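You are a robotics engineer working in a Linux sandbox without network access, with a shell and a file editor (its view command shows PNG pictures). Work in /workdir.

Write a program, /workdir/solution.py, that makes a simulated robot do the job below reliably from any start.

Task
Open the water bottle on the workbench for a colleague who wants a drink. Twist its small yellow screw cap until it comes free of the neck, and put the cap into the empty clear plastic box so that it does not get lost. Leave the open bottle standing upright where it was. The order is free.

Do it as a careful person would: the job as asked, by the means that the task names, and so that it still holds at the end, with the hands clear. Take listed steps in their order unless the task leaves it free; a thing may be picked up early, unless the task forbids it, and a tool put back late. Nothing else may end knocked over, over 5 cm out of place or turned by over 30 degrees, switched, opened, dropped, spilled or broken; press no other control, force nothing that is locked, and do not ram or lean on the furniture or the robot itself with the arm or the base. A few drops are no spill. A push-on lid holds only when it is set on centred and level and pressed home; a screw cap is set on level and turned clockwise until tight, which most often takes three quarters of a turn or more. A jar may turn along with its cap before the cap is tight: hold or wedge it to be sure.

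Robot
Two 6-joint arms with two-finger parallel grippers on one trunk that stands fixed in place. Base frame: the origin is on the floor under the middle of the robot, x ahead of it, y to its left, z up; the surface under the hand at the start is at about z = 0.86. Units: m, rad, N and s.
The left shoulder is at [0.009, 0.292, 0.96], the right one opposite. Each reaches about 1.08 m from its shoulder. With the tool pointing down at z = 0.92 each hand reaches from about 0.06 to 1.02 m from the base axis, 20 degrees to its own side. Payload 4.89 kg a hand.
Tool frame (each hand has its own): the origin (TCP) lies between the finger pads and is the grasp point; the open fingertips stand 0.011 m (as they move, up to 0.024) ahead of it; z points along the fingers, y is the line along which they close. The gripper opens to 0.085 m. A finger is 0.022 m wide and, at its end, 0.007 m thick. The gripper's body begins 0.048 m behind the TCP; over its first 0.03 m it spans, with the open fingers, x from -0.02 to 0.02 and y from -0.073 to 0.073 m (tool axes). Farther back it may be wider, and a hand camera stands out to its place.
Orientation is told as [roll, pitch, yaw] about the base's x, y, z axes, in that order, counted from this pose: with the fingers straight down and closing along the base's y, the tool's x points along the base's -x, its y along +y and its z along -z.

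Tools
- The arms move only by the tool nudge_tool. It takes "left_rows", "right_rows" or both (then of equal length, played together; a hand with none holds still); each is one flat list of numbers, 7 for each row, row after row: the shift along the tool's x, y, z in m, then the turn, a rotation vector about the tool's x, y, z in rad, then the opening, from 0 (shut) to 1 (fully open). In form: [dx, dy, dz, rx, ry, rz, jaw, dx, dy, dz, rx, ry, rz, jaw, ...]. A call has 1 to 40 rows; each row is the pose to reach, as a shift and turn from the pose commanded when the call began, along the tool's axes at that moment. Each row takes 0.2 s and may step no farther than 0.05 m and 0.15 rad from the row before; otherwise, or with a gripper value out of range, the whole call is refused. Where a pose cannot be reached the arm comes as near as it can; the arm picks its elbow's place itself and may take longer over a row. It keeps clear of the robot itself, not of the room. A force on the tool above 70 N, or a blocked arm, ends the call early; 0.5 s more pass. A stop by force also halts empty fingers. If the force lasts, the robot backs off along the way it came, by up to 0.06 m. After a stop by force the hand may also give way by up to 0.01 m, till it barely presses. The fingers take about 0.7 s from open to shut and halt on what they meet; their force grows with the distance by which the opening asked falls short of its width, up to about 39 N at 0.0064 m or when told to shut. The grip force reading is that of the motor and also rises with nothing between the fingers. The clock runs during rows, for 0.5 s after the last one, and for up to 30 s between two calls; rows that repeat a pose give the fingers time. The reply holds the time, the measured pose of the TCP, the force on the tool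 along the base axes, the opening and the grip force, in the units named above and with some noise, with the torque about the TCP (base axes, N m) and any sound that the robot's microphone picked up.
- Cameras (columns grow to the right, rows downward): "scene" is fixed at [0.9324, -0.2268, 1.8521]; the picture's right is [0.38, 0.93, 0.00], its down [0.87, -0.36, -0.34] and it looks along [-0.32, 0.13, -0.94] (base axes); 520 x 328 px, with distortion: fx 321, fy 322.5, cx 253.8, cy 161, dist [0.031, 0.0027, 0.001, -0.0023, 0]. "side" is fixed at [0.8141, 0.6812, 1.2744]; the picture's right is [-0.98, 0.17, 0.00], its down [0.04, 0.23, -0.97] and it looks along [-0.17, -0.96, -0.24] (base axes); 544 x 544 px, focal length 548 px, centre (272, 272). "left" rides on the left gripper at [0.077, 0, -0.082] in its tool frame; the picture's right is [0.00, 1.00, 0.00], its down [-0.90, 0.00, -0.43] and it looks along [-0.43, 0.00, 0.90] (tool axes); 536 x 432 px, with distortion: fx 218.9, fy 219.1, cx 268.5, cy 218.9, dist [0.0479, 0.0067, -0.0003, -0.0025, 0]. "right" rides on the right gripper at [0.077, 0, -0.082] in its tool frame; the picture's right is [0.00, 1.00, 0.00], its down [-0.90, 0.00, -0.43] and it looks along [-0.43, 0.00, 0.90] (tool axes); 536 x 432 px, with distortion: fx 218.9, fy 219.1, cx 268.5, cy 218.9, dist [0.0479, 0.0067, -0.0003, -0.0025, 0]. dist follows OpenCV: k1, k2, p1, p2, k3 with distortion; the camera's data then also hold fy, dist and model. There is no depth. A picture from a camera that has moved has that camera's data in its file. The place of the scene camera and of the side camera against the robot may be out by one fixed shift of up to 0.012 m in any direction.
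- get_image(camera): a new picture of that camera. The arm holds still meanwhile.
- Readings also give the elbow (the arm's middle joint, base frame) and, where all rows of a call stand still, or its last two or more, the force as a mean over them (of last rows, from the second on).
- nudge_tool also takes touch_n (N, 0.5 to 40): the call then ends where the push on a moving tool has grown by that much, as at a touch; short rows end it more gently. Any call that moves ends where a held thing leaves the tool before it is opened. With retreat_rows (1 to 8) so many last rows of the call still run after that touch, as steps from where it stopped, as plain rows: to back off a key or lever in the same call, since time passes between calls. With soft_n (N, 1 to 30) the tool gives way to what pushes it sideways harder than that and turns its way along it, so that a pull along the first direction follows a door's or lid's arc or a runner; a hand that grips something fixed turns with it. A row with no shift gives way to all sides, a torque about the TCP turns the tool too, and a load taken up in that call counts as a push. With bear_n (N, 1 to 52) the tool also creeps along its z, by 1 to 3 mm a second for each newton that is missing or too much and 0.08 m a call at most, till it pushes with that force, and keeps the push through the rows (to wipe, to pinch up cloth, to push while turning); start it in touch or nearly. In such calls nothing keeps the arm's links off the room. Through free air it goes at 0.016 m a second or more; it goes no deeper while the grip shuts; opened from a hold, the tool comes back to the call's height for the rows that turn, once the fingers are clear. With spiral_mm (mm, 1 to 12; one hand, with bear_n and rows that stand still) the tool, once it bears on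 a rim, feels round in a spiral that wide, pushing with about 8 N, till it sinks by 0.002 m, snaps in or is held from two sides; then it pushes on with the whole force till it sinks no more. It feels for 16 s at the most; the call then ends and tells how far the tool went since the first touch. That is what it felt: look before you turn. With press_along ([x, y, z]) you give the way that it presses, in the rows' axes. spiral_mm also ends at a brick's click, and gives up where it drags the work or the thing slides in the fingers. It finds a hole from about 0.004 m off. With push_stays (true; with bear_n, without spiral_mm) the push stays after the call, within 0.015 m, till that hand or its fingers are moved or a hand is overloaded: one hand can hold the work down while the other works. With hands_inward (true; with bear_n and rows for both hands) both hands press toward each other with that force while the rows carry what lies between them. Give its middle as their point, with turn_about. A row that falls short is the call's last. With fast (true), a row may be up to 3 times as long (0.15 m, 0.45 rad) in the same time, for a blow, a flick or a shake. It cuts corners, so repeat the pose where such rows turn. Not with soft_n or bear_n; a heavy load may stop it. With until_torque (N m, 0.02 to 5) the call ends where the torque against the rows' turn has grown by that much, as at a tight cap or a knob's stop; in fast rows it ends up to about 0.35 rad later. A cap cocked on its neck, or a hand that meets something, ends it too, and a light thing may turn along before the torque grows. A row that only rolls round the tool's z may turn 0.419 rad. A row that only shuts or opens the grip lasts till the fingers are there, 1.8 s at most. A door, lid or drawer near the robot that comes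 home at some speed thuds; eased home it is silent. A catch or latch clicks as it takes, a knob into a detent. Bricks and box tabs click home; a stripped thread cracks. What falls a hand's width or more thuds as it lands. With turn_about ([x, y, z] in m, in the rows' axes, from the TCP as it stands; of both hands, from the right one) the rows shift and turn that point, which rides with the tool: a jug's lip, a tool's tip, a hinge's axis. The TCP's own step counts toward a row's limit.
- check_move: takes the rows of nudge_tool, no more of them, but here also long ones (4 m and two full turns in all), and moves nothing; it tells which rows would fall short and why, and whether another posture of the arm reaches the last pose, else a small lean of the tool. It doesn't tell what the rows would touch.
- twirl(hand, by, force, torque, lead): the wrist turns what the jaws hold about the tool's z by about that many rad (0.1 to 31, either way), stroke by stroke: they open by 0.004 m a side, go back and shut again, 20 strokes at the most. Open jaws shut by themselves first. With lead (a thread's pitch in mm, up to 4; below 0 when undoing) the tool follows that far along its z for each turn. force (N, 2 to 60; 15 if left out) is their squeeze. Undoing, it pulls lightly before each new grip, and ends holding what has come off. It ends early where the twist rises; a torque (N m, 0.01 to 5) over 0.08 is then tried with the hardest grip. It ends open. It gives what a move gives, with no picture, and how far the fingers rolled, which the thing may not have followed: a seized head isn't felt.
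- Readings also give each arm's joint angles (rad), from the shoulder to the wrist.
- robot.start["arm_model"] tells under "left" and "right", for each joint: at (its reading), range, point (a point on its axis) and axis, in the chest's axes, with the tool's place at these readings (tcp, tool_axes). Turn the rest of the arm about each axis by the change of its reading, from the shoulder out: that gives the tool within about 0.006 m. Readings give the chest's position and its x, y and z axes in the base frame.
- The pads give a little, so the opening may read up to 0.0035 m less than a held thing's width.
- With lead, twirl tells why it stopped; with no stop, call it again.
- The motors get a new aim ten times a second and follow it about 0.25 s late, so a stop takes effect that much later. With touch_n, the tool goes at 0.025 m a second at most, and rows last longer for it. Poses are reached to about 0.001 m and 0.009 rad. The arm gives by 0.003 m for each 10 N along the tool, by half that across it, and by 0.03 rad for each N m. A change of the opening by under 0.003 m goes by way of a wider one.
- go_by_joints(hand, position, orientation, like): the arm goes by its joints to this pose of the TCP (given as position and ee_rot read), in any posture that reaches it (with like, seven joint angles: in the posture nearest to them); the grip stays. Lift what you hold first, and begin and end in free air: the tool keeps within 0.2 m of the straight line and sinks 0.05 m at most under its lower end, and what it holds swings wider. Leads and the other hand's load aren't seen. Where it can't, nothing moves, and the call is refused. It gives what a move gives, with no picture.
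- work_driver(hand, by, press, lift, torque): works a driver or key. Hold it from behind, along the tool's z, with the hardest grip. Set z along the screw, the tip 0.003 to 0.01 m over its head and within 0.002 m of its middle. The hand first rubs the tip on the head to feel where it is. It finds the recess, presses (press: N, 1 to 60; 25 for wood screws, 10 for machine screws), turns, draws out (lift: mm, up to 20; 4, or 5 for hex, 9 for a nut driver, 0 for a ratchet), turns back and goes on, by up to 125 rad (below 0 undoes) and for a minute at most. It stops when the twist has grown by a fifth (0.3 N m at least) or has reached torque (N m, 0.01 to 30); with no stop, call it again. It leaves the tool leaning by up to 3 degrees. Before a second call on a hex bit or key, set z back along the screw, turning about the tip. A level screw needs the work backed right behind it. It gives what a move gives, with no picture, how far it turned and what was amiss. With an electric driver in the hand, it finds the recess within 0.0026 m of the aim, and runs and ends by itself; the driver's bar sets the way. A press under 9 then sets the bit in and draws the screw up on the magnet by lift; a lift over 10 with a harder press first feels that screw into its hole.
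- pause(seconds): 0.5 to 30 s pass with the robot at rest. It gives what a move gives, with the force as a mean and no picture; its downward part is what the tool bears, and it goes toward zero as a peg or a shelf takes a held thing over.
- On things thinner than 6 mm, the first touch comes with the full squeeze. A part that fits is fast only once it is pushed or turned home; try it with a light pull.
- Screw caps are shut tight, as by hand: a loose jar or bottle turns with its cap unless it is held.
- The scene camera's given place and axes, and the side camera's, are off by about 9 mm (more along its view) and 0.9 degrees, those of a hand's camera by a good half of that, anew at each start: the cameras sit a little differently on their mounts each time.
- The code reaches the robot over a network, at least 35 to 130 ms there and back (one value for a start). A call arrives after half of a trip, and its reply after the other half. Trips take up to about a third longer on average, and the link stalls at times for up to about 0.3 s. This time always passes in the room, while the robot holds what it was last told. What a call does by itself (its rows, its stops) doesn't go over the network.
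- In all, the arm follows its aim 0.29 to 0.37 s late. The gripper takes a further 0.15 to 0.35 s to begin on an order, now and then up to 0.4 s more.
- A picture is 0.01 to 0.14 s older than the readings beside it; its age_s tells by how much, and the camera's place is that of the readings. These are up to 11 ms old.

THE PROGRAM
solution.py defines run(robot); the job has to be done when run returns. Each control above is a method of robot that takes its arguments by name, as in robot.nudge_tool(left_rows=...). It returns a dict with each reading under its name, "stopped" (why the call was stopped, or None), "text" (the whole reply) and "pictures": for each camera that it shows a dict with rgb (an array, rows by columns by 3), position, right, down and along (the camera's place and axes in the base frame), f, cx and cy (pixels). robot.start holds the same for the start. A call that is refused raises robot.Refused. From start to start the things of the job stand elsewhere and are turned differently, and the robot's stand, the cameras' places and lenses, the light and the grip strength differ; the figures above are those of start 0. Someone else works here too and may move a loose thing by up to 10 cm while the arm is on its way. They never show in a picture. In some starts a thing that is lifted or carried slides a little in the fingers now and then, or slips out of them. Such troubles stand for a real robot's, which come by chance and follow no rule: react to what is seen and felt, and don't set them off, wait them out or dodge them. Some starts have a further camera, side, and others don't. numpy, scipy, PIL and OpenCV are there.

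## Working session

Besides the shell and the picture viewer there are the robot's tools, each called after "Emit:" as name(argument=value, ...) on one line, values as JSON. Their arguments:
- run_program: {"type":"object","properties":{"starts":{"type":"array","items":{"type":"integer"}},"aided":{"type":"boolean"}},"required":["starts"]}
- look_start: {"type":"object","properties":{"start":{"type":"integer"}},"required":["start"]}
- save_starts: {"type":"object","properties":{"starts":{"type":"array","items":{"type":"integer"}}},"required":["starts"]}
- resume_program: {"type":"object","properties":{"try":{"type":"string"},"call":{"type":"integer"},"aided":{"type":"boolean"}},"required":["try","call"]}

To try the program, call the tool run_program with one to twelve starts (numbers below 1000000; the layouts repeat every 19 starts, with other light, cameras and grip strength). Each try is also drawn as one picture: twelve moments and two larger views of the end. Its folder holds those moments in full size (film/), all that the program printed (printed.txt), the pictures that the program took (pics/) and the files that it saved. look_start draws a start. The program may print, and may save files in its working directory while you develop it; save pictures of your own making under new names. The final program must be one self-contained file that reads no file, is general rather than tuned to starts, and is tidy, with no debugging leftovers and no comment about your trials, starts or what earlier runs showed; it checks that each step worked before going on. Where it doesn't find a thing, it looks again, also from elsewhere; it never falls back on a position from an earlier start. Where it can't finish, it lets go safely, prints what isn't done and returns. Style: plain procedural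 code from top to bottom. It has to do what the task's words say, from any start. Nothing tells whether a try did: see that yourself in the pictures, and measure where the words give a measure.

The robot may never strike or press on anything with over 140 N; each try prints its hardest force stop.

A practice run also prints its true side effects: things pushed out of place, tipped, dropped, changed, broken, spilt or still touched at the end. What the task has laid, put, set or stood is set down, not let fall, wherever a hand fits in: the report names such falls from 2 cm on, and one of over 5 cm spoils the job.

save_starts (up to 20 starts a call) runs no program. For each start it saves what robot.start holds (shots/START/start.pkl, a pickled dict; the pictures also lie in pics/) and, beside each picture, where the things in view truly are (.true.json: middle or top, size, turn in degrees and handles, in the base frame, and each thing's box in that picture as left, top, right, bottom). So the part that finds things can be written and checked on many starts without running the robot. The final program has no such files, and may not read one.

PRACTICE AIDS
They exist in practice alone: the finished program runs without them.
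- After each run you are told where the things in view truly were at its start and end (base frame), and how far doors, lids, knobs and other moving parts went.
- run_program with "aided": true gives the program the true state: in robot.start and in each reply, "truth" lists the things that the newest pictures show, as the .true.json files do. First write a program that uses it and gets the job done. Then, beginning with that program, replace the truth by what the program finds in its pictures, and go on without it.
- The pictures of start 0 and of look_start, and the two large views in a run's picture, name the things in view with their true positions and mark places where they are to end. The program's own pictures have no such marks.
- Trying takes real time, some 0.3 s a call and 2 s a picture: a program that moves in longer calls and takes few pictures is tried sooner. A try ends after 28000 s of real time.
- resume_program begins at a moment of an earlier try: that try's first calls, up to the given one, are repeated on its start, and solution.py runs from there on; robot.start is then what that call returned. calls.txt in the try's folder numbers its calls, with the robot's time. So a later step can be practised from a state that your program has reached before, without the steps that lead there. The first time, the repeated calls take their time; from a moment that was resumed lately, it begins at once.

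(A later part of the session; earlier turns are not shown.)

```bash
cd /workdir; cut -c1-200 runs/006_start6/log.txt | sed -n '1,200p' | grep -v ' look ' | cut -c1-170; echo; grep -v ' look ' runs/006_start0/log.txt | cut -c1-170 | head -24
```

```text
> find_bottle []
t=0.0 cap_sightings   -> [[0.8979, [ 0.5215 -0.0521]], [0.4800, [ 0.4671 -0.2034]], [0.4290, [0.5276 0.4457]], [0.4198, [0.5327 0.3647]]] 
t=0.0 find_bottle   -> None 
> find_box []
t=0.0 box_sighting   -> [0.9105, [ 0.7287 -0.1351  1.3701]] 
t=0.0 find_box   -> None 
t=0.0 choose_hands   -> [right, [ 0.5215 -0.0521  1.136   0.      0.      0.4441], -0.5349] 
t=4.1 move [left]  -> None  pos [0.3799, 0.4987, 1.2693] F [-0.3, 0.3, 0.5] open 0.0848
t=6.6 move [right]  -> None  pos [0.5205, -0.0503, 1.1355] F [-0.5, -0.2, -0.5] open 0.0851
t=7.7 move [right]  -> None  pos [0.5228, -0.0528, 1.1365] F [0.3, -0.1, -0.6] open 0.0851
t=7.7 cap_sightings   -> [[0.9174, [ 0.5173 -0.059 ]], [0.3561, [ 0.4637 -0.1364]], [0.3219, [ 0.6763 -0.1425]], [0.3201, [ 0.5172 -0.1383]]] 
t=12.8 move [right]  -> None  pos [0.517, -0.06, 1.1357] F [0.1, 0.9, -0.1] open 0.0851
t=12.8 cap_sightings   -> [[0.9462, [ 0.5093 -0.0678]], [0.3233, [ 0.5385 -0.1433]], [0.3046, [ 0.5903 -0.1436]]] 
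t=16.5 move [right]  -> None  pos [0.517, -0.0596, 1.1362] F [0.1, 0.8, -0.1] open 0.0851
t=16.5 cap_sightings   -> [[0.9482, [ 0.5126 -0.059 ]], [0.3823, [ 0.4775 -0.0016]], [0.3687, [ 0.485  -0.1631]], [0.3652, [0.4814 0.0508]]] 
t=20.4 move [right]  -> None  pos [0.5178, -0.0584, 1.1362] F [0.0, 0.0, 0.0] open 0.0851
t=20.4 cap_sightings   -> [[0.9255, [ 0.5208 -0.0629]], [0.3549, [ 0.4602 -0.1085]], [0.3273, [ 0.514  -0.1102]], [0.3242, [ 0.6716 -0.1141]]] 
t=24.1 move [right]  -> None  pos [0.5173, -0.0588, 1.1359] F [-0.6, 0.2, -0.3] open 0.0851
t=24.1 cap_sightings   -> [[0.9121, [ 0.5181 -0.0709]], [0.3367, [ 0.5648 -0.0868]]] 
t=24.1 gauge_cap   -> True  bottle [ 0.5151 -0.0653] shift [ 0.0046 -0.0044  0.    ]
> take_hold [left, -0.5349]
t=29.4 move [left]  -> None  pos [0.399, 0.0057, 1.164] F [-0.6, 0.0, 0.4] open 0.0848
t=29.4 box_sighting   -> [1.0000, [ 0.7307 -0.1356  1.3439]] 
t=29.4 box_moved   -> False 
t=29.4 cap_sightings   -> [[0.9108, [ 0.5152 -0.0652]], [0.3273, [ 0.5619 -0.0812]]] 
t=32.4 move [left]  -> None  pos [0.446, -0.0232, 1.0069] F [0.1, -0.5, 0.1] open 0.0848
t=32.4 cap_sightings   -> [[0.9124, [ 0.5153 -0.0651]], [0.3254, [ 0.5619 -0.0811]]] 
t=35.3 move [left]  -> None  pos [0.5115, -0.0629, 0.9725] F [0.1, 0.8, -0.3] open 0.0848
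t=35.3 cap_sightings   -> [[0.9071, [ 0.5152 -0.0652]], [0.3255, [ 0.562  -0.0811]]] 
t=36.8 set_jaw [left, 0.0700]  -> 0.0704  pos [0.5114, -0.0629, 0.9726] F [0.6, 0.4, 0.0] open 0.0704
t=38.7 set_jaw [left, 0]  -> 0.0580  pos [0.5113, -0.063, 0.973] F [0.1, 1.0, 0.6] open 0.058
t=38.7 take_hold   -> True 
> unscrew [right, [ 0.5215 -0.0521  1.136   0.      0.      0.4441]]
t=38.7 cap_sightings   -> [[0.8963, [ 0.515  -0.0664]], [0.3282, [ 0.5619 -0.0811]]] 
t=43.8 move [right]  -> None  pos [0.5143, -0.0657, 1.1349] F [-0.6, -0.5, 0.4] open 0.0851
t=45.7 set_jaw [right, 0]  -> 0.0000  pos [0.5143, -0.0657, 1.1349] F [0.0, -0.3, 0.5] open 0.0
t=49.0 move [right] {'touch_n': 3} -> stopped in row 14 (right hand): the force on the tool changed by as much as was asked; the commanded pose now   pos [0.5156, -0.0654
t=50.2 move [right]  -> None  pos [0.5153, -0.0646, 1.106] F [0.2, -0.1, -0.2] open 0.0
t=51.9 set_jaw [right, 0.0480]  -> 0.0486  pos [0.5154, -0.0646, 1.1062] F [0.4, 0.3, 0.0] open 0.0486
t=53.6 move [right] {'touch_n': 6} -> None  pos [0.5148, -0.066, 1.0879] F [0.1, -0.3, -0.5] open 0.0486
t=55.1 set_jaw [right, 0]  -> 0.0313  pos [0.5149, -0.0663, 1.0881] F [0.0, -1.8, 0.4] open 0.0313
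   ! twirl ['fingers rolled: -5.76', 'strokes: 3', 'stopped: it has come off its thread and is still held'] [[-0.6, -0.2, -0.5], 0.058, [-1.1, 0.3, 0.3], 0.0313]
t=79.5 set_jaw [right, 0]  -> 0.0313  pos [0.516, -0.0658, 1.0958] F [0.0, -0.6, 0.3] open 0.0313
t=82.2 move [right] {'touch_n': 8} -> None  pos [0.5161, -0.0661, 1.1367] F [0.1, -1.3, -0.4] open 0.0313
t=82.2 unscrew   -> None 
> leave_bottle []
t=83.9 set_jaw [left, 0.0670]  -> 0.0669  pos [0.5113, -0.0629, 0.973] F [0.3, -0.2, 0.0] open 0.0669
t=85.2 set_jaw [left, 0.0850]  -> 0.0848  pos [0.5114, -0.063, 0.9731] F [-0.2, -0.1, 0.2] open 0.0848
t=87.3 move [left]  -> None  pos [0.4469, -0.0243, 1.0085] F [0.2, 0.2, 0.0] open 0.0848
t=89.7 move [left]  -> None  pos [0.3999, 0.0027, 1.1618] F [-0.4, -0.2, -0.1] open 0.0848
t=89.7 leave_bottle   -> pic 
t=94.9 move [left]  -> None  pos [0.3809, 0.4995, 1.2675] F [-1.2, 0.0, 0.3] open 0.0848
t=96.0 move [left]  -> None  pos [0.3802, 0.4993, 1.2708] F [-0.9, 0.5, -0.5] open 0.0848
t=96.0 box_sighting   -> [1.0000, [ 0.7307 -0.1356  1.3439]] 
t=96.0 box_moved   -> False 
> put_in_box [right]
t=101.1 move [right]  -> None  pos [0.7299, -0.1341, 0.9856] F [0.8, -0.2, 0.0] open 0.0313
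t=101.1 box_sighting   -> [0.7960, [ 0.7285 -0.1477  1.3701]] 
t=101.1 box_moved   -> True 
t=102.4 move [right]  -> None  pos [0.728, -0.1464, 0.9866] F [0.3, 0.2, -0.2] open 0.0313
t=102.4 box_sighting   -> [0.8576, [ 0.7285 -0.1477  1.3701]] 
t=102.4 box_moved   -> False 
t=107.6 move [right] {'touch_n': 4} -> stopped in row 22 (right hand): the force on the tool changed by as much as was asked; the commanded pose now   pos [0.7288, -0.148
t=108.9 set_jaw [right, 0.0440]  -> 0.0438  pos [0.7287, -0.1486, 0.8888] F [-1.5, 0.4, -0.1] open 0.0438
t=111.2 move [right]  -> None  pos [0.7284, -0.1474, 0.9868] F [0.0, 0.7, 0.2] open 0.0438
t=111.2 set_down   -> True 
t=111.2 put_in_box   -> True 
> find_loose_cap [right, []]
t=111.2 cap_sightings   -> [[0.9135, [ 0.7298 -0.1464]], [0.3839, [ 0.8467 -0.2333]], [0.3746, [ 1.0786 -0.2117]]] 
t=111.2 box_sighting   -> [0.8205, [ 0.7281 -0.1497  1.3439]] 
t=111.2 box_moved   -> False 
t=111.2 find_loose_cap   -> [ 0.7298 -0.1464] 
> let_go []
t=112.9 set_jaw [left, 0.0580]  -> 0.0580  pos [0.3801, 0.4995, 1.2708] F [0.2, 0.1, -0.1] open 0.058
t=114.2 set_jaw [right, 0.0580]  -> 0.0579  pos [0.7284, -0.1475, 0.9867] F [0.3, 0.0, -0.2] open 0.0579
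t=118.5 move [right]  -> None  pos [0.3783, -0.5011, 1.2673] F [-0.2, -0.1, 0.5] open 0.0579
t=119.7 move [right]  -> None  pos [0.3812, -0.4996, 1.2715] F [0.2, 0.8, -0.5] open 0.0579
t=119.7 let_go   -> None 

> find_bottle []
t=0.0 cap_sightings   -> [[0.9265, [ 0.8289 -0.1795]], [0.4673, [ 0.4709 -0.2636]], [0.3989, [ 0.5569 -0.2592]], [0.3805, [0.5442 0.3077]]] 
t=0.0 find_bottle   -> None 
> find_box []
t=0.0 box_sighting   -> [1.0000, [ 0.8972 -0.0167  2.5918]] 
t=0.0 find_box   -> None 
t=0.0 choose_hands   -> [right, [ 0.8289 -0.1795  1.136   0.      0.      0.1359], -0.4878] 
t=4.9 move [left]  -> None  pos [0.3809, 0.5002, 1.271] F [0.4, 1.0, 0.0] open 0.0853
t=8.4 move [right]  -> None  pos [0.8293, -0.1795, 1.1361] F [0.2, -0.2, 0.2] open 0.085
t=8.4 cap_sightings   -> [[0.4699, [ 0.8346 -0.1843]], [0.4218, [ 0.9115 -0.23  ]], [0.4201, [ 0.846  -0.2287]], [0.4144, [ 0.788  -0.2267]]] 
> find_bottle []
t=8.4 cap_sightings   -> [[0.4709, [ 0.4707 -0.264 ]], [0.4235, [ 0.6709 -0.2674]], [0.3722, [0.5017 0.4822]], [0.3676, [ 0.7496 -0.2635]]] 
t=8.4 cap_sightings   -> [[0.3292, [0.7056 0.0444]]] 
t=8.4 cap_sightings   -> [[0.4669, [ 0.8342 -0.1842]], [0.4180, [ 0.9113 -0.23  ]], [0.4164, [ 0.8459 -0.2286]], [0.4097, [ 0.7881 -0.2266]]] 
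t=13.6 move [right]  -> None  pos [0.3805, -0.4996, 1.2692] F [0.5, -0.3, -0.1] open 0.085
t=13.6 cap_sightings   -> [[0.9297, [ 0.8288 -0.1796]], [0.4794, [ 0.4708 -0.2637]], [0.4053, [ 0.5571 -0.2595]], [0.3880, [ 0.6595 -0.2618]]] 
t=13.6 find_bottle   -> None 
t=13.6 choose_hands   -> [right, [ 0.8288 -0.1796  1.136   0.      0.      0.1358], -0.4879] 
t=19.3 move [right]  -> None  pos [0.8295, -0.1812, 1.1363] F [0.3, 0.2, -0.3] open 0.085
t=19.3 cap_sightings   -> [[0.4621, [ 0.834  -0.1844]], [0.4189, [ 0.8456 -0.2298]], [0.4164, [ 0.9109 -0.231 ]], [0.4121, [ 0.7878 -0.2279]]] 
> find_bottle []
t=19.3 cap_sightings   -> [[0.4783, [ 0.4716 -0.2637]], [0.4258, [ 0.6704 -0.2673]], [0.3697, [ 0.7497 -0.2636]], [0.3348, [0.5017 0.4839]]] 
t=19.3 cap_sightings   -> [[0.3328, [0.7056 0.0443]]] 
t=19.3 cap_sightings   -> [[0.4672, [ 0.8339 -0.1845]], [0.4192, [ 0.8456 -0.2298]], [0.4166, [ 0.9108 -0.231 ]], [0.4135, [ 0.7878 -0.2279]]] 
```

View /workdir/runs/006_start3/film.png

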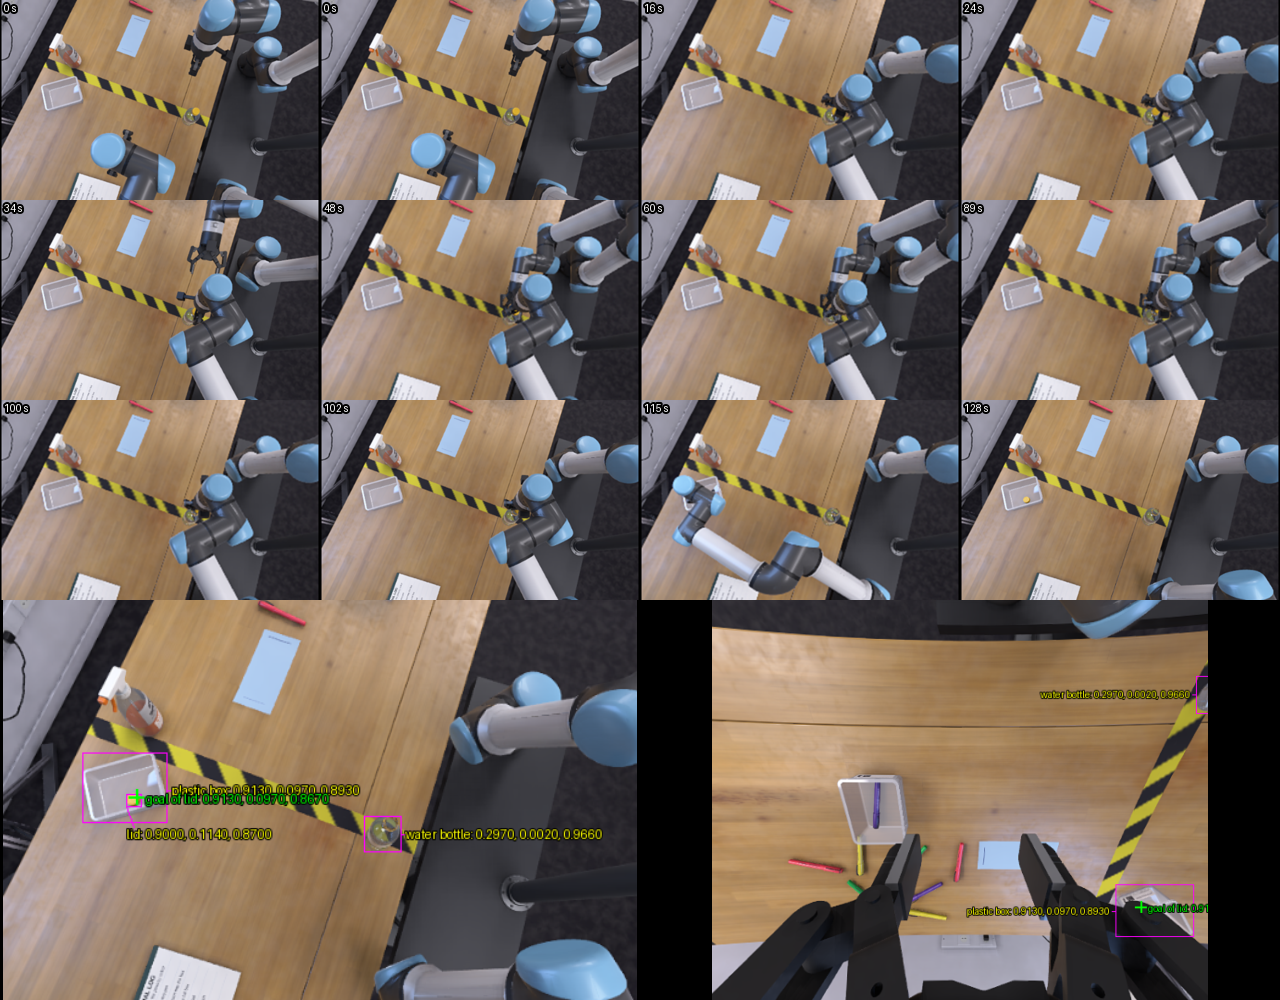

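```bash
cd /workdir && cat p0.py p1.py && cat build.sh dev.py
```

```text
"""Open the water bottle and lay its cap into the empty clear box.

One hand holds the bottle from the side while the other unscrews the cap from above.
A pose is [x, y, z, lean x, lean y, yaw]: the tool points down, is turned by yaw about
the vertical, and then leans its fingers toward (lean x, lean y) by that vector's length.
"""
import cv2
import numpy as np
from scipy.spatial.transform import Rotation

HANDS = ("left", "right")
DOWN = np.diag([-1.0, 1.0, -1.0])
UP = np.array([0, 0, 1.0, 0, 0, 0])
FULL_OPEN, SHUT_TIPS = 0.085, 0.024
MAST = np.array([-0.06, 0.0])
PARK = {"left": np.array([0.38, 0.5, 1.27, 0, 0, 0]), "right": np.array([0.38, -0.5, 1.27, 0, 0, 0])}

TABLE = 0.86
WORK_MIDDLE, WORK_RADIUS = np.array([0.65, 0.0]), 0.62
BOTTLE_RADIUS, CAP_TOP = 0.032, TABLE + 0.216
CAP_RADIUS, CAP_HEIGHT, COLLAR_HEIGHT = 0.0152, 0.013, 0.006
BOX_HALF, BOX_HEIGHT, BOX_FLOOR, RIM_WIDTH = np.array([0.066, 0.087]), 0.066, 0.002, 0.008

HOLD_HEIGHT, HOLD_LEAN = TABLE + 0.11, np.radians(65)
GRIP_OVER_CAP = 0.011
CAP_AHEAD = GRIP_OVER_CAP + CAP_HEIGHT / 2


class Trouble(Exception):
    """A step did not work out."""


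# ---------------------------------------------------------------- pictures

def lens(picture):
    matrix = np.array([[picture["f"], 0, picture["cx"]], [0, picture.get("fy", picture["f"]), picture["cy"]], [0, 0, 1]])
    axes = np.array([picture["right"], picture["down"], picture["along"]])
    return matrix, np.array(picture.get("dist", np.zeros(5)), float), axes


def to_pixels(picture, points):
    matrix, (k1, k2, p1, p2, k3), axes = lens(picture)
    local = (points - picture["position"]) @ axes.T
    depth = np.maximum(local[..., 2], 1e-3)
    x, y = np.clip(local[..., 0] / depth, -3, 3), np.clip(local[..., 1] / depth, -3, 3)
    r = x * x + y * y
    gain = 1 + r * (k1 + r * (k2 + r * k3))
    u = x * gain + 2 * p1 * x * y + p2 * (r + 2 * x * x)
    v = y * gain + 2 * p2 * x * y + p1 * (r + 2 * y * y)
    return (np.stack([u, v], -1) * np.diag(matrix)[:2] + matrix[:2, 2] - 0.5).astype(np.float32)


def to_level(picture, pixel, z):
    matrix, dist, axes = lens(picture)
    ray = np.append(cv2.undistortPoints(np.array([[pixel]], float) + 0.5, matrix, dist), 1) @ axes
    return picture["position"] + ray * (z - picture["position"][2]) / min(ray[2], -1e-3)


def against_wood(picture):
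    rgb = cv2.GaussianBlur(picture["rgb"].astype(np.float32), (0, 0), 0.6)
    r, g, b = cv2.split(rgb)
    wood = (r > 70) & (r > 1.08 * g) & (g > 1.1 * b) & (b > 0.4 * r)
    return rgb / np.median(rgb[wood] if wood.any() else rgb.reshape(-1, 3) + 1, axis=0)


def middle_of(outline):
    m = cv2.moments(outline)
    return np.array([m["m10"], m["m01"]]) / max(m["m00"], 1e-6)


def cap_outline(picture, middle, height):
    a = np.linspace(0, 2 * np.pi, 24, endpoint=False)
    ring = CAP_RADIUS * np.column_stack([np.cos(a), np.sin(a), 0 * a])
    half = np.array([0, 0, height / 2])
    return cv2.convexHull(to_pixels(picture, middle + np.vstack([ring + half, ring - half])))


def cap_sightings(picture, top, height):
    r, g, b = cv2.split(against_wood(picture))
    yellow, red = g - b, r / np.maximum(g, 0.05)
    found = []
    for least in (0.12, 0.22, 0.35, 0.5):
        for least_red in (0.7, 0.92):
            mask = ((yellow > least) & (red > least_red) & (red < 1.25)).astype(np.uint8)
            mask = cv2.morphologyEx(mask, cv2.MORPH_OPEN, np.ones((2, 2), np.uint8))
            count, labels, stats, _ = cv2.connectedComponentsWithStats(mask, connectivity=4)
            for k in 1 + np.flatnonzero((stats[1:, 4] > 25) & (stats[1:, 4] < 9000)):
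                x, y, w, h, area = stats[k]
                rows, columns = np.nonzero(labels[y:y + h, x:x + w] == k)
                rows, columns = rows + y, columns + x
                pixels = np.column_stack([columns, rows])
                blob = cv2.convexHull(np.vstack([pixels + d for d in ((.4, 0), (-.4, 0), (0, .4), (0, -.4))]).astype(np.float32))
                seen = middle_of(blob)
                place = to_level(picture, seen, top - height / 2)
                if np.hypot(place[0], place[1]) > 1.3:
                    continue
                offset = middle_of(cap_outline(picture, place, height)) - seen
                place = to_level(picture, seen - offset, top - height / 2)
                outline = cap_outline(picture, place, height)
                shared = cv2.intersectConvexConvex(blob, outline)[0]
                size = cv2.contourArea(blob)
                fit = shared / (size + cv2.contourArea(outline) - shared)
                full = min(1.0, area / size / 0.85)
                hue = np.interp(np.median(red[rows, columns]), [0.8, 0.94, 1.15, 1.25], [0.6, 1, 1, 0.6])
                vivid = np.interp(np.percentile(yellow[rows, columns], 80), [0.1, 0.35], [0.6, 1])
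                found.append((fit * full * hue * vivid, place[:2]))
    found.sort(key=lambda s: -s[0])
    kept = []
    for score, place in found:
        if score > 0.3 and all(np.linalg.norm(place - p) > 0.02 for _, p in kept):
            kept.append((score, place))
    return kept


def match_rim(picture, tones, around, reach, step, yaws, empty):
    n = int((reach + 0.125) / step)
    u, v = np.meshgrid(np.arange(-n, n + 1) * step, np.arange(-n, n + 1) * step)
    pixels = to_pixels(picture, np.dstack([around[0] + u, around[1] + v, np.full(u.shape, TABLE + BOX_HEIGHT)]))
    level = cv2.remap(tones, pixels[..., 0], pixels[..., 1], cv2.INTER_LINEAR)
    blue = cv2.GaussianBlur(np.log(level[..., 2] + 0.1), (0, 0), 0.0012 / step)
    dark = (level[..., 1] < 0.62).astype(np.float32)
    half = np.rint((BOX_HALF - RIM_WIDTH / 2) / step).astype(int)
    off = int(round(RIM_WIDTH / step))
    within = np.hypot(u, v) < reach
    best = (0.0, np.array([*around, 0.0]))
    for yaw in yaws:
        spin = cv2.getRotationMatrix2D((n, n), np.degrees(yaw), 1)
        turned = cv2.warpAffine(blue, spin, blue.shape)
        score = 0
        for axis in (0, 1):
            length = 2 * (half[1 - axis] - off) + 1
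            for sign in (1, -1):
                outer = turned - np.roll(turned, -sign * off, 1 - axis)
                inner = turned - np.roll(turned, sign * off, 1 - axis)
                ridge = np.clip(np.minimum(outer / 0.15, inner / 0.06), 0, 1) * (turned > 0)
                ridge = np.maximum(ridge, 0.8 * cv2.dilate(ridge, np.ones((3, 1) if axis else (1, 3))))
                side = cv2.blur(ridge, (length, 1) if axis else (1, length))
                score = score + np.roll(np.sqrt(np.maximum(side, 0)), -sign * half[axis], 1 - axis) / 4
        score = score ** 2 * within
        if empty:
            filled = cv2.blur(cv2.warpAffine(dark, spin, dark.shape), tuple(int(k) for k in 2 * (half - off) + 1))
            score = score * np.clip(1.2 - filled / 0.05, 0, 1)
        row, column = np.unravel_index(score.argmax(), score.shape)
        if score[row, column] > best[0]:
            place = cv2.invertAffineTransform(spin) @ [column, row, 1]
            best = (score[row, column], np.array([*(around + (place - n) * step), yaw]))
    return best


def box_sighting(picture, around, reach, empty):
    tones = against_wood(picture)
    _, box = match_rim(picture, tones, around, reach, 0.00412, np.radians(np.arange(0, 180, 5)), empty)
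    return match_rim(picture, tones, box[:2], 0.015, 0.00206, box[2] + np.radians(np.arange(-6, 7, 1.5)), empty)
cd /workdir; cat p0.py p1.py p2.py p3.py > lib.py
if [ "$1" = final ]; then cp lib.py solution.py; else cat lib.py dev.py $1 > solution.py; fi


# ---- DEV ONLY
import functools, time
np.set_printoptions(precision=4, suppress=True, linewidth=200)
_LOG = open("log.txt", "w")
def _short(v):
    if isinstance(v, dict): return "job" if "robot" in v else "pic"
    if isinstance(v, (list, tuple)): return "[" + ", ".join(_short(x) for x in v[:4]) + "]"
    if isinstance(v, (float, np.floating)): return "%.4f" % v
    return str(v)[:110]
_J = {}
def _wrap(name, f, enter):
    @functools.wraps(f)
    def g(*a, **k):
        if a and isinstance(a[0], dict) and "robot" in a[0]: _J["job"] = a[0]
        if enter: print(">", name, _short(a[1:]), file=_LOG, flush=True)
        r = f(*a, **k)
        extra = ""
        now = _J["job"]["now"] if _J else {}
        if name in ("move", "set_jaw"):
            h = a[1]; extra = " pos %s F %s open %s" % (now[h + "_position"], now[h + "_force"], now[h + "_opening"])
        if name == "gauge_cap": extra = " bottle %s shift %s" % (a[0]["bottle"], a[0]["camera shift"][a[1]])
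        if name == "unscrew": extra = ""
        print("t=%s" % now.get("t"), name, _short(a[1:2]) if name in ("move","look") else _short(a[1:3]) if name=="set_jaw" else "", k or "", "->", _short(r), extra, file=_LOG, flush=True)
        return r
    return g
for _n in "move set_jaw look cap_sightings box_sighting choose_hands gauge_cap box_moved set_down".split(): globals()[_n] = _wrap(_n, globals()[_n], False)
for _n in "find_bottle find_box take_hold leave_bottle unscrew pick_up lay_aside put_in_box find_loose_cap let_go".split(): globals()[_n] = _wrap(_n, globals()[_n], True)
_run = run
def run(robot):
    class R:
        start = robot.start; Refused = robot.Refused
        def __getattr__(s, n):
            f = getattr(robot, n)
            def g(**k):
                r = f(**k)
                rest = [l for l in r["text"].split("\n") if not l.startswith(("left_", "right_", "chest", "t:", "taken")) and "joints allow" not in l and "force on the tool changed" not in l]
                if rest: print("   !", n, rest, [r.get(h + q) for h in HANDS for q in ("_force", "_opening")], file=_LOG, flush=True)
                return r
            return g
    _run(R())
    _LOG.flush()
```

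```bash
cd /workdir && cat p2.py
```

```text
# ---------------------------------------------------------------- arm geometry and planning

def other(hand):
    return HANDS[1 - HANDS.index(hand)]


def heading(angle):
    return np.stack([np.cos(angle), np.sin(angle)], -1)


def bearing_to(arm, place):
    return np.arctan2(place[1] - arm["base"][1], place[0] - arm["base"][0])


def axes_of(poses):
    zero = 0 * poses[..., 0]
    lean = Rotation.from_rotvec(np.stack([poses[..., 4], -poses[..., 3], zero], -1))
    yaw = Rotation.from_rotvec(np.stack([zero, zero, poses[..., 5]], -1))
    return (lean * yaw).as_matrix() @ DOWN


def arm_sizes(start, hand):
    model = start["arm_model"][hand]
    chest = np.array(start["chest position"])
    points, axes = np.array(model["point"]) + chest, np.array(model["axis"])
    link = (points[6] - points[5]) @ axes[5]
    wrist = points[5] + link * axes[5]
    return {"base": points[0], "link": abs(link),
            "upper": np.linalg.norm(np.cross(points[3] - points[1], axes[1])),
            "fore": np.linalg.norm(np.cross(points[4] - points[3], axes[1])),
            "tool": np.linalg.norm(model["tcp"] + chest - wrist),
            "side": (wrist - points[0]) @ axes[1], "shoulder": (points[1] - points[0]) @ axes[1]}


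def hand_balls(width):
    """Balls (x, y, z, radius) in the tool frame that fill the gripper, its housing and its camera."""
    pad = width / 2 + 0.002
    half = np.array([[0, pad, 0.011, 0.011], [0, pad + 0.002, -0.004, 0.011], [0, pad + 0.013, -0.024, 0.016],
                     [0, pad / 2 + 0.034, -0.046, 0.015], [0, 0.055, -0.068, 0.015], [0, 0.015, -0.065, 0.022],
                     [-0.04, 0.012, -0.09, 0.021]])
    return np.vstack([half, half * [1, -1, 1, 1], [0.083, 0, -0.091, 0.022], [0.052, 0, -0.105, 0.012]])


def arm_shape(arm, poses, width=FULL_OPEN):
    """For each pose: balls that fill arm and hand, the ease of the pose (below 0: out of reach) and the wrist's roll."""
    poses = np.atleast_2d(poses)
    axes = axes_of(poses)
    tcp, along = poses[:, :3], axes[:, :, 2]
    wrist = tcp - arm["tool"] * along
    out = wrist - arm["base"]
    swing = np.arctan2(out[:, 1], out[:, 0]) - np.arcsin(np.clip(arm["side"] / np.hypot(out[:, 0], out[:, 1]), -1, 1))
    ahead = np.column_stack([heading(swing), 0 * swing])
    across = np.cross([0, 0, 1], ahead)
    link = np.cross(along, across)
    bend = np.linalg.norm(link, axis=1)
    link /= bend[:, None] + 1e-9
    knuckle = wrist - arm["link"] * link
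    fore_end = knuckle - arm["side"] * across
    far, high = np.sum((fore_end - arm["base"]) * ahead, 1), fore_end[:, 2] - arm["base"][2]
    span = np.hypot(far, high)
    rise = np.arctan2(high, far) + np.arccos(
        np.clip((span ** 2 + arm["upper"] ** 2 - arm["fore"] ** 2) / (2 * span * arm["upper"]), -1, 1))
    elbow = arm["base"] + arm["upper"] * (np.cos(rise)[:, None] * ahead + np.sin(rise)[:, None] * [0, 0, 1])
    roll = np.arctan2(-np.sum(axes[:, :, 1] * link, 1), -np.sum(axes[:, :, 0] * link, 1))
    ease = np.min([arm["upper"] + arm["fore"] - 0.004 - span, far - 0.17, 0.2 * (bend - 0.35), 0.1 * (2.9 - abs(roll))], 0)
    shoulder = arm["shoulder"] * across
    rods = [(arm["base"] + 0 * shoulder, arm["base"] + shoulder, 0.07, 2), (arm["base"] + shoulder, elbow + shoulder, 0.06, 6),
            (elbow, fore_end, 0.046, 11), (fore_end - 0.2 * shoulder, knuckle, 0.044, 5),
            (knuckle - 0.025 * link, wrist, 0.044, 4), (wrist - 0.025 * along, tcp - 0.11 * along, 0.042, 5)]
    hand = hand_balls(width)
    centres = [a + (b - a) * t for a, b, _, n in rods for t in np.linspace(0, 1, n)] + [tcp + axes @ b for b in hand[:, :3]]
    radii = [r for _, _, r, n in rods for _ in range(n)] + list(hand[:, 3])
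    balls = np.dstack([np.stack(centres, 1), np.broadcast_to(radii, (len(poses), len(radii)))])
    return balls, ease, roll, swing


def within_roll(arm, pose):
    """The same pose, with its yaw counted so that the wrist can turn there."""
    _, _, roll, swing = arm_shape(arm, pose)
    return np.append(pose[:5], pose[5] - 2 * np.pi * np.round((pose[5] - swing[0] - roll[0]) / (2 * np.pi)))


def gap_between(balls, fixed):
    distance = np.linalg.norm(balls[..., None, :3] - fixed[..., None, :, :3], axis=-1)
    return (distance - balls[..., None, 3] - fixed[..., None, :, 3]).min((-1, -2))


def gap_to_robot(balls, other_arm):
    mast = np.linalg.norm(balls[..., :2] - MAST, axis=-1) - 0.035 - balls[..., 3]
    return np.min([mast.min(-1), gap_between(balls[:, 24:], balls[:, :8]), gap_between(balls, other_arm)], 0)


def out_of_box(points, box):
    """How far points lie outside the middle line of the box's rim, seen from above."""
    offset = points[..., :2] - box[:2]
    local = np.stack([offset @ heading(box[2]), offset @ heading(box[2] + np.pi / 2)], -1)
    beyond = abs(local) - (BOX_HALF - RIM_WIDTH / 2 - 0.01)
    return np.linalg.norm(np.maximum(beyond, 0), axis=-1) + np.minimum(beyond.max(-1), 0) - 0.01


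def gap_to_box(balls, box):
    aside = np.maximum(abs(out_of_box(balls, box)) - RIM_WIDTH / 2, 0)
    return (np.hypot(aside, np.maximum(balls[..., 2] - TABLE - BOX_HEIGHT, 0)) - balls[..., 3]).min(-1)


def gap_to_bottle(balls, bottle):
    radius = np.interp(balls[..., 2] - balls[..., 3] / 2, [CAP_TOP - 0.07, CAP_TOP - 0.025], [BOTTLE_RADIUS, 0.018])
    aside = np.maximum(np.linalg.norm(balls[..., :2] - bottle, axis=-1) - radius, 0)
    return (np.hypot(aside, np.maximum(balls[..., 2] - CAP_TOP, 0)) - balls[..., 3]).min(-1)


def gap_to_table(balls):
    return (balls[:, 8:, 2] - balls[:, 8:, 3]).min(-1) - TABLE


def steps_along(poses, step=0.035):
    way = []
    for a, b in zip(poses, poses[1:]):
        angle = np.linalg.norm(b[3:5] - a[3:5]) + abs(b[5] - a[5])
        count = int(np.ceil(max(np.linalg.norm(b[:3] - a[:3]) / step, angle / 0.12, 1)))
        way.extend(np.linspace(a, b, count + 1)[1:])
    return np.array(way)


def plan_route(job, hand, start, goal, other_arm):
    """The shortest way with good room to spare: straight, or by one point between. None if there is none."""
    def room(poses):
        balls, ease, _, _ = arm_shape(job["arms"][hand], poses, job["now"][hand + "_opening"])
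        gaps = [gap_to_robot(balls, other_arm), gap_to_table(balls), np.full(len(balls), 0.03)]
        gaps += [gap_to_bottle(balls, job["bottle"])] if job["bottle"] is not None else []
        gaps += [gap_to_box(balls, job["box"])] if job["box"] is not None else []
        return np.min(gaps), ease.min()

    wanted, least_ease = room(np.array([start, goal]))
    routes = [[start, goal]]
    for share in (0, 0.25, 0.5, 0.75, 1):
        for turned in (0, 0.5, 1):
            for dx, dy in ((0, 0), (-0.12, 0), (0, 0.12), (0, -0.12), (0.12, 0)):
                for dz in (0, 0.06, 0.14):
                    xy = start[:2] + share * (goal[:2] - start[:2]) + [dx, dy]
                    via = [*xy, max(start[2], goal[2]) + dz, *(start[3:] + turned * (goal[3:] - start[3:]))]
                    routes.append([start, np.array(via), goal])
    routes.sort(key=lambda route: np.linalg.norm(np.diff(route, axis=0) * [1, 1, 1, 0.1, 0.1, 0.05], axis=1).sum())
    best = (min(0.012, wanted - 0.002), None)
    for route in routes:
        gap, ease = room(steps_along(route, 0.02))
        if ease > min(least_ease, 0) - 0.002 and gap > best[0]:
            best = (gap, route[1:])
            if gap > wanted - 0.002:
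                break
    return best[1]


def plan_hover(arm, bottle):
    """The upright pose over the cap, as high as the arm reaches, or None."""
    for height in (0.06, 0.05, 0.04, 0.035):
        pose = np.array([*bottle, CAP_TOP + height, 0, 0, 0])
        pose[5] = arm_shape(arm, pose)[3][0]
        if arm_shape(arm, pose)[1][0] > 0:
            return pose
    return None


def hold_way(bottle, bearing):
    """Three poses that lead to the hold: aloft, before the bottle, and around it."""
    hold = np.array([*bottle, HOLD_HEIGHT, *(HOLD_LEAN * heading(bearing)), bearing])
    back = np.append(-axes_of(hold)[:, 2], np.zeros(3))
    return [hold + 0.15 * back + 0.13 * UP, hold + 0.09 * back, hold + 0.004 * back]


def plan_hold(job, holder, hover):
    """The best bearing from which to hold the bottle under the other hand: (merit, bearing), or None."""
    arm, bottle = job["arms"][holder], hover[:2]
    sweep = [[*bottle, z, 0, 0, yaw] for z in (hover[2], CAP_TOP + GRIP_OVER_CAP) for yaw in np.arange(12) * np.pi / 6]
    swept = arm_shape(job["arms"][other(holder)], np.array(sweep))[0]
    above = np.vstack([swept[0, :-16], swept[12, :-16], swept[:, -2]])
    natural = bearing_to(arm, bottle)
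    options = []
    for bearing in natural + np.radians(np.arange(-100, 101, 5)):
        balls, ease, _, _ = arm_shape(arm, steps_along(hold_way(bottle, bearing)))
        gap = min(gap_to_robot(balls, above).min(), gap_to_box(balls, job["box"]).min(), gap_to_table(balls).min())
        if gap > 0.012 and ease.min() > 0:
            options.append((min(gap, ease.min() + 0.015, 0.04) - 0.012 * abs(bearing - 0.7 * natural), bearing))
    for merit, bearing in sorted(options, reverse=True):
        if plan_route(job, holder, PARK[holder], within_roll(arm, hold_way(bottle, bearing)[0]), swept[0]):
            return merit, bearing
    return None


def above_of(pose, height):
    """The pose from which a low pose is approached, halfway between straight down and along the fingers."""
    way = [0, 0, 1] - axes_of(pose)[..., 2]
    return pose + np.concatenate([height * way / way[..., 2:], 0 * way], -1)


def plan_low(job, hand, spots, width, picking=False):
    """The best pose that has the cap lie at one of the spots (the first is preferred): (merit, pose), or None."""
    arm = job["arms"][hand]
    other_arm = arm_shape(job["arms"][other(hand)], PARK[other(hand)])[0][0]
    yaws = bearing_to(arm, spots[0]) + np.radians(np.arange(-180, 180, 15))
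    best = None
    for lean in np.radians(np.arange(0, 51, 5)):
        if best is not None and best[0] > 0.026 - 0.02 * lean:
            break
        leans = lean * heading(np.radians(np.arange(0, 360 if lean else 1, 20)))
        z = TABLE + BOX_FLOOR + CAP_HEIGHT / 2 * np.cos(lean) + CAP_RADIUS * np.sin(lean)
        poses = np.array([[*spot, z, *tilt, yaw] for spot in spots for tilt in leans for yaw in yaws])
        merit = -0.02 * lean - 0.05 * np.linalg.norm(poses[:, :2] - spots[0], axis=1)
        axes = axes_of(poses)
        poses[:, :3] -= CAP_AHEAD * axes[:, :, 2]
        keep = np.flatnonzero(abs(axes[:, 2, 1]) < (0.12 if picking else 0.45))
        room = np.full(len(poses), 0.028)
        for height in (0.1, 0, 0.03, 0.06):
            if len(keep):
                balls, ease, roll, _ = arm_shape(arm, above_of(poses[keep], height), width)
                gap = np.minimum(gap_to_box(balls, job["box"]) + 0.012, gap_to_bottle(balls, job["bottle"]))
                room[keep] = np.minimum(room[keep], gap)
                merit[keep] -= 0.0003 * abs(roll)
                keep = keep[(ease > 0) & (gap > 0.015)]
        merit += room
        for k in keep[np.argsort(-merit[keep])][:40]:
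            if best is None or merit[k] > best[0]:
                balls = arm_shape(arm, np.array([poses[k], above_of(poses[k], 0.1)]), width)[0]
                if gap_to_robot(balls, other_arm).min() > 0.02:
                    best = (merit[k], poses[k])
    return best


def spots_in(box):
    return [box[:2] + u * heading(box[2]) + v * heading(box[2] + np.pi / 2)
            for u in (0, -0.02, 0.02) for v in (0, -0.02, 0.02, -0.04, 0.04)]


def choose_hands(job):
    """Which hand unscrews, its pose over the cap, and the other hand's bearing to the bottle."""
    options = []
    for twister in HANDS:
        hover = plan_hover(job["arms"][twister], job["bottle"])
        hold = None if hover is None else plan_hold(job, other(twister), hover)
        if hold is not None:
            low = plan_low(job, twister, spots_in(job["box"]), 0.044)
            merit = hold[0] + (low[0] if low else -0.1) + 0.3 * hover[2]
            options.append((merit, twister, hover, hold[1]))
    if not options:
        raise Trouble("the two hands cannot both reach the bottle")
    return max(options, key=lambda option: option[0])[1:]
```

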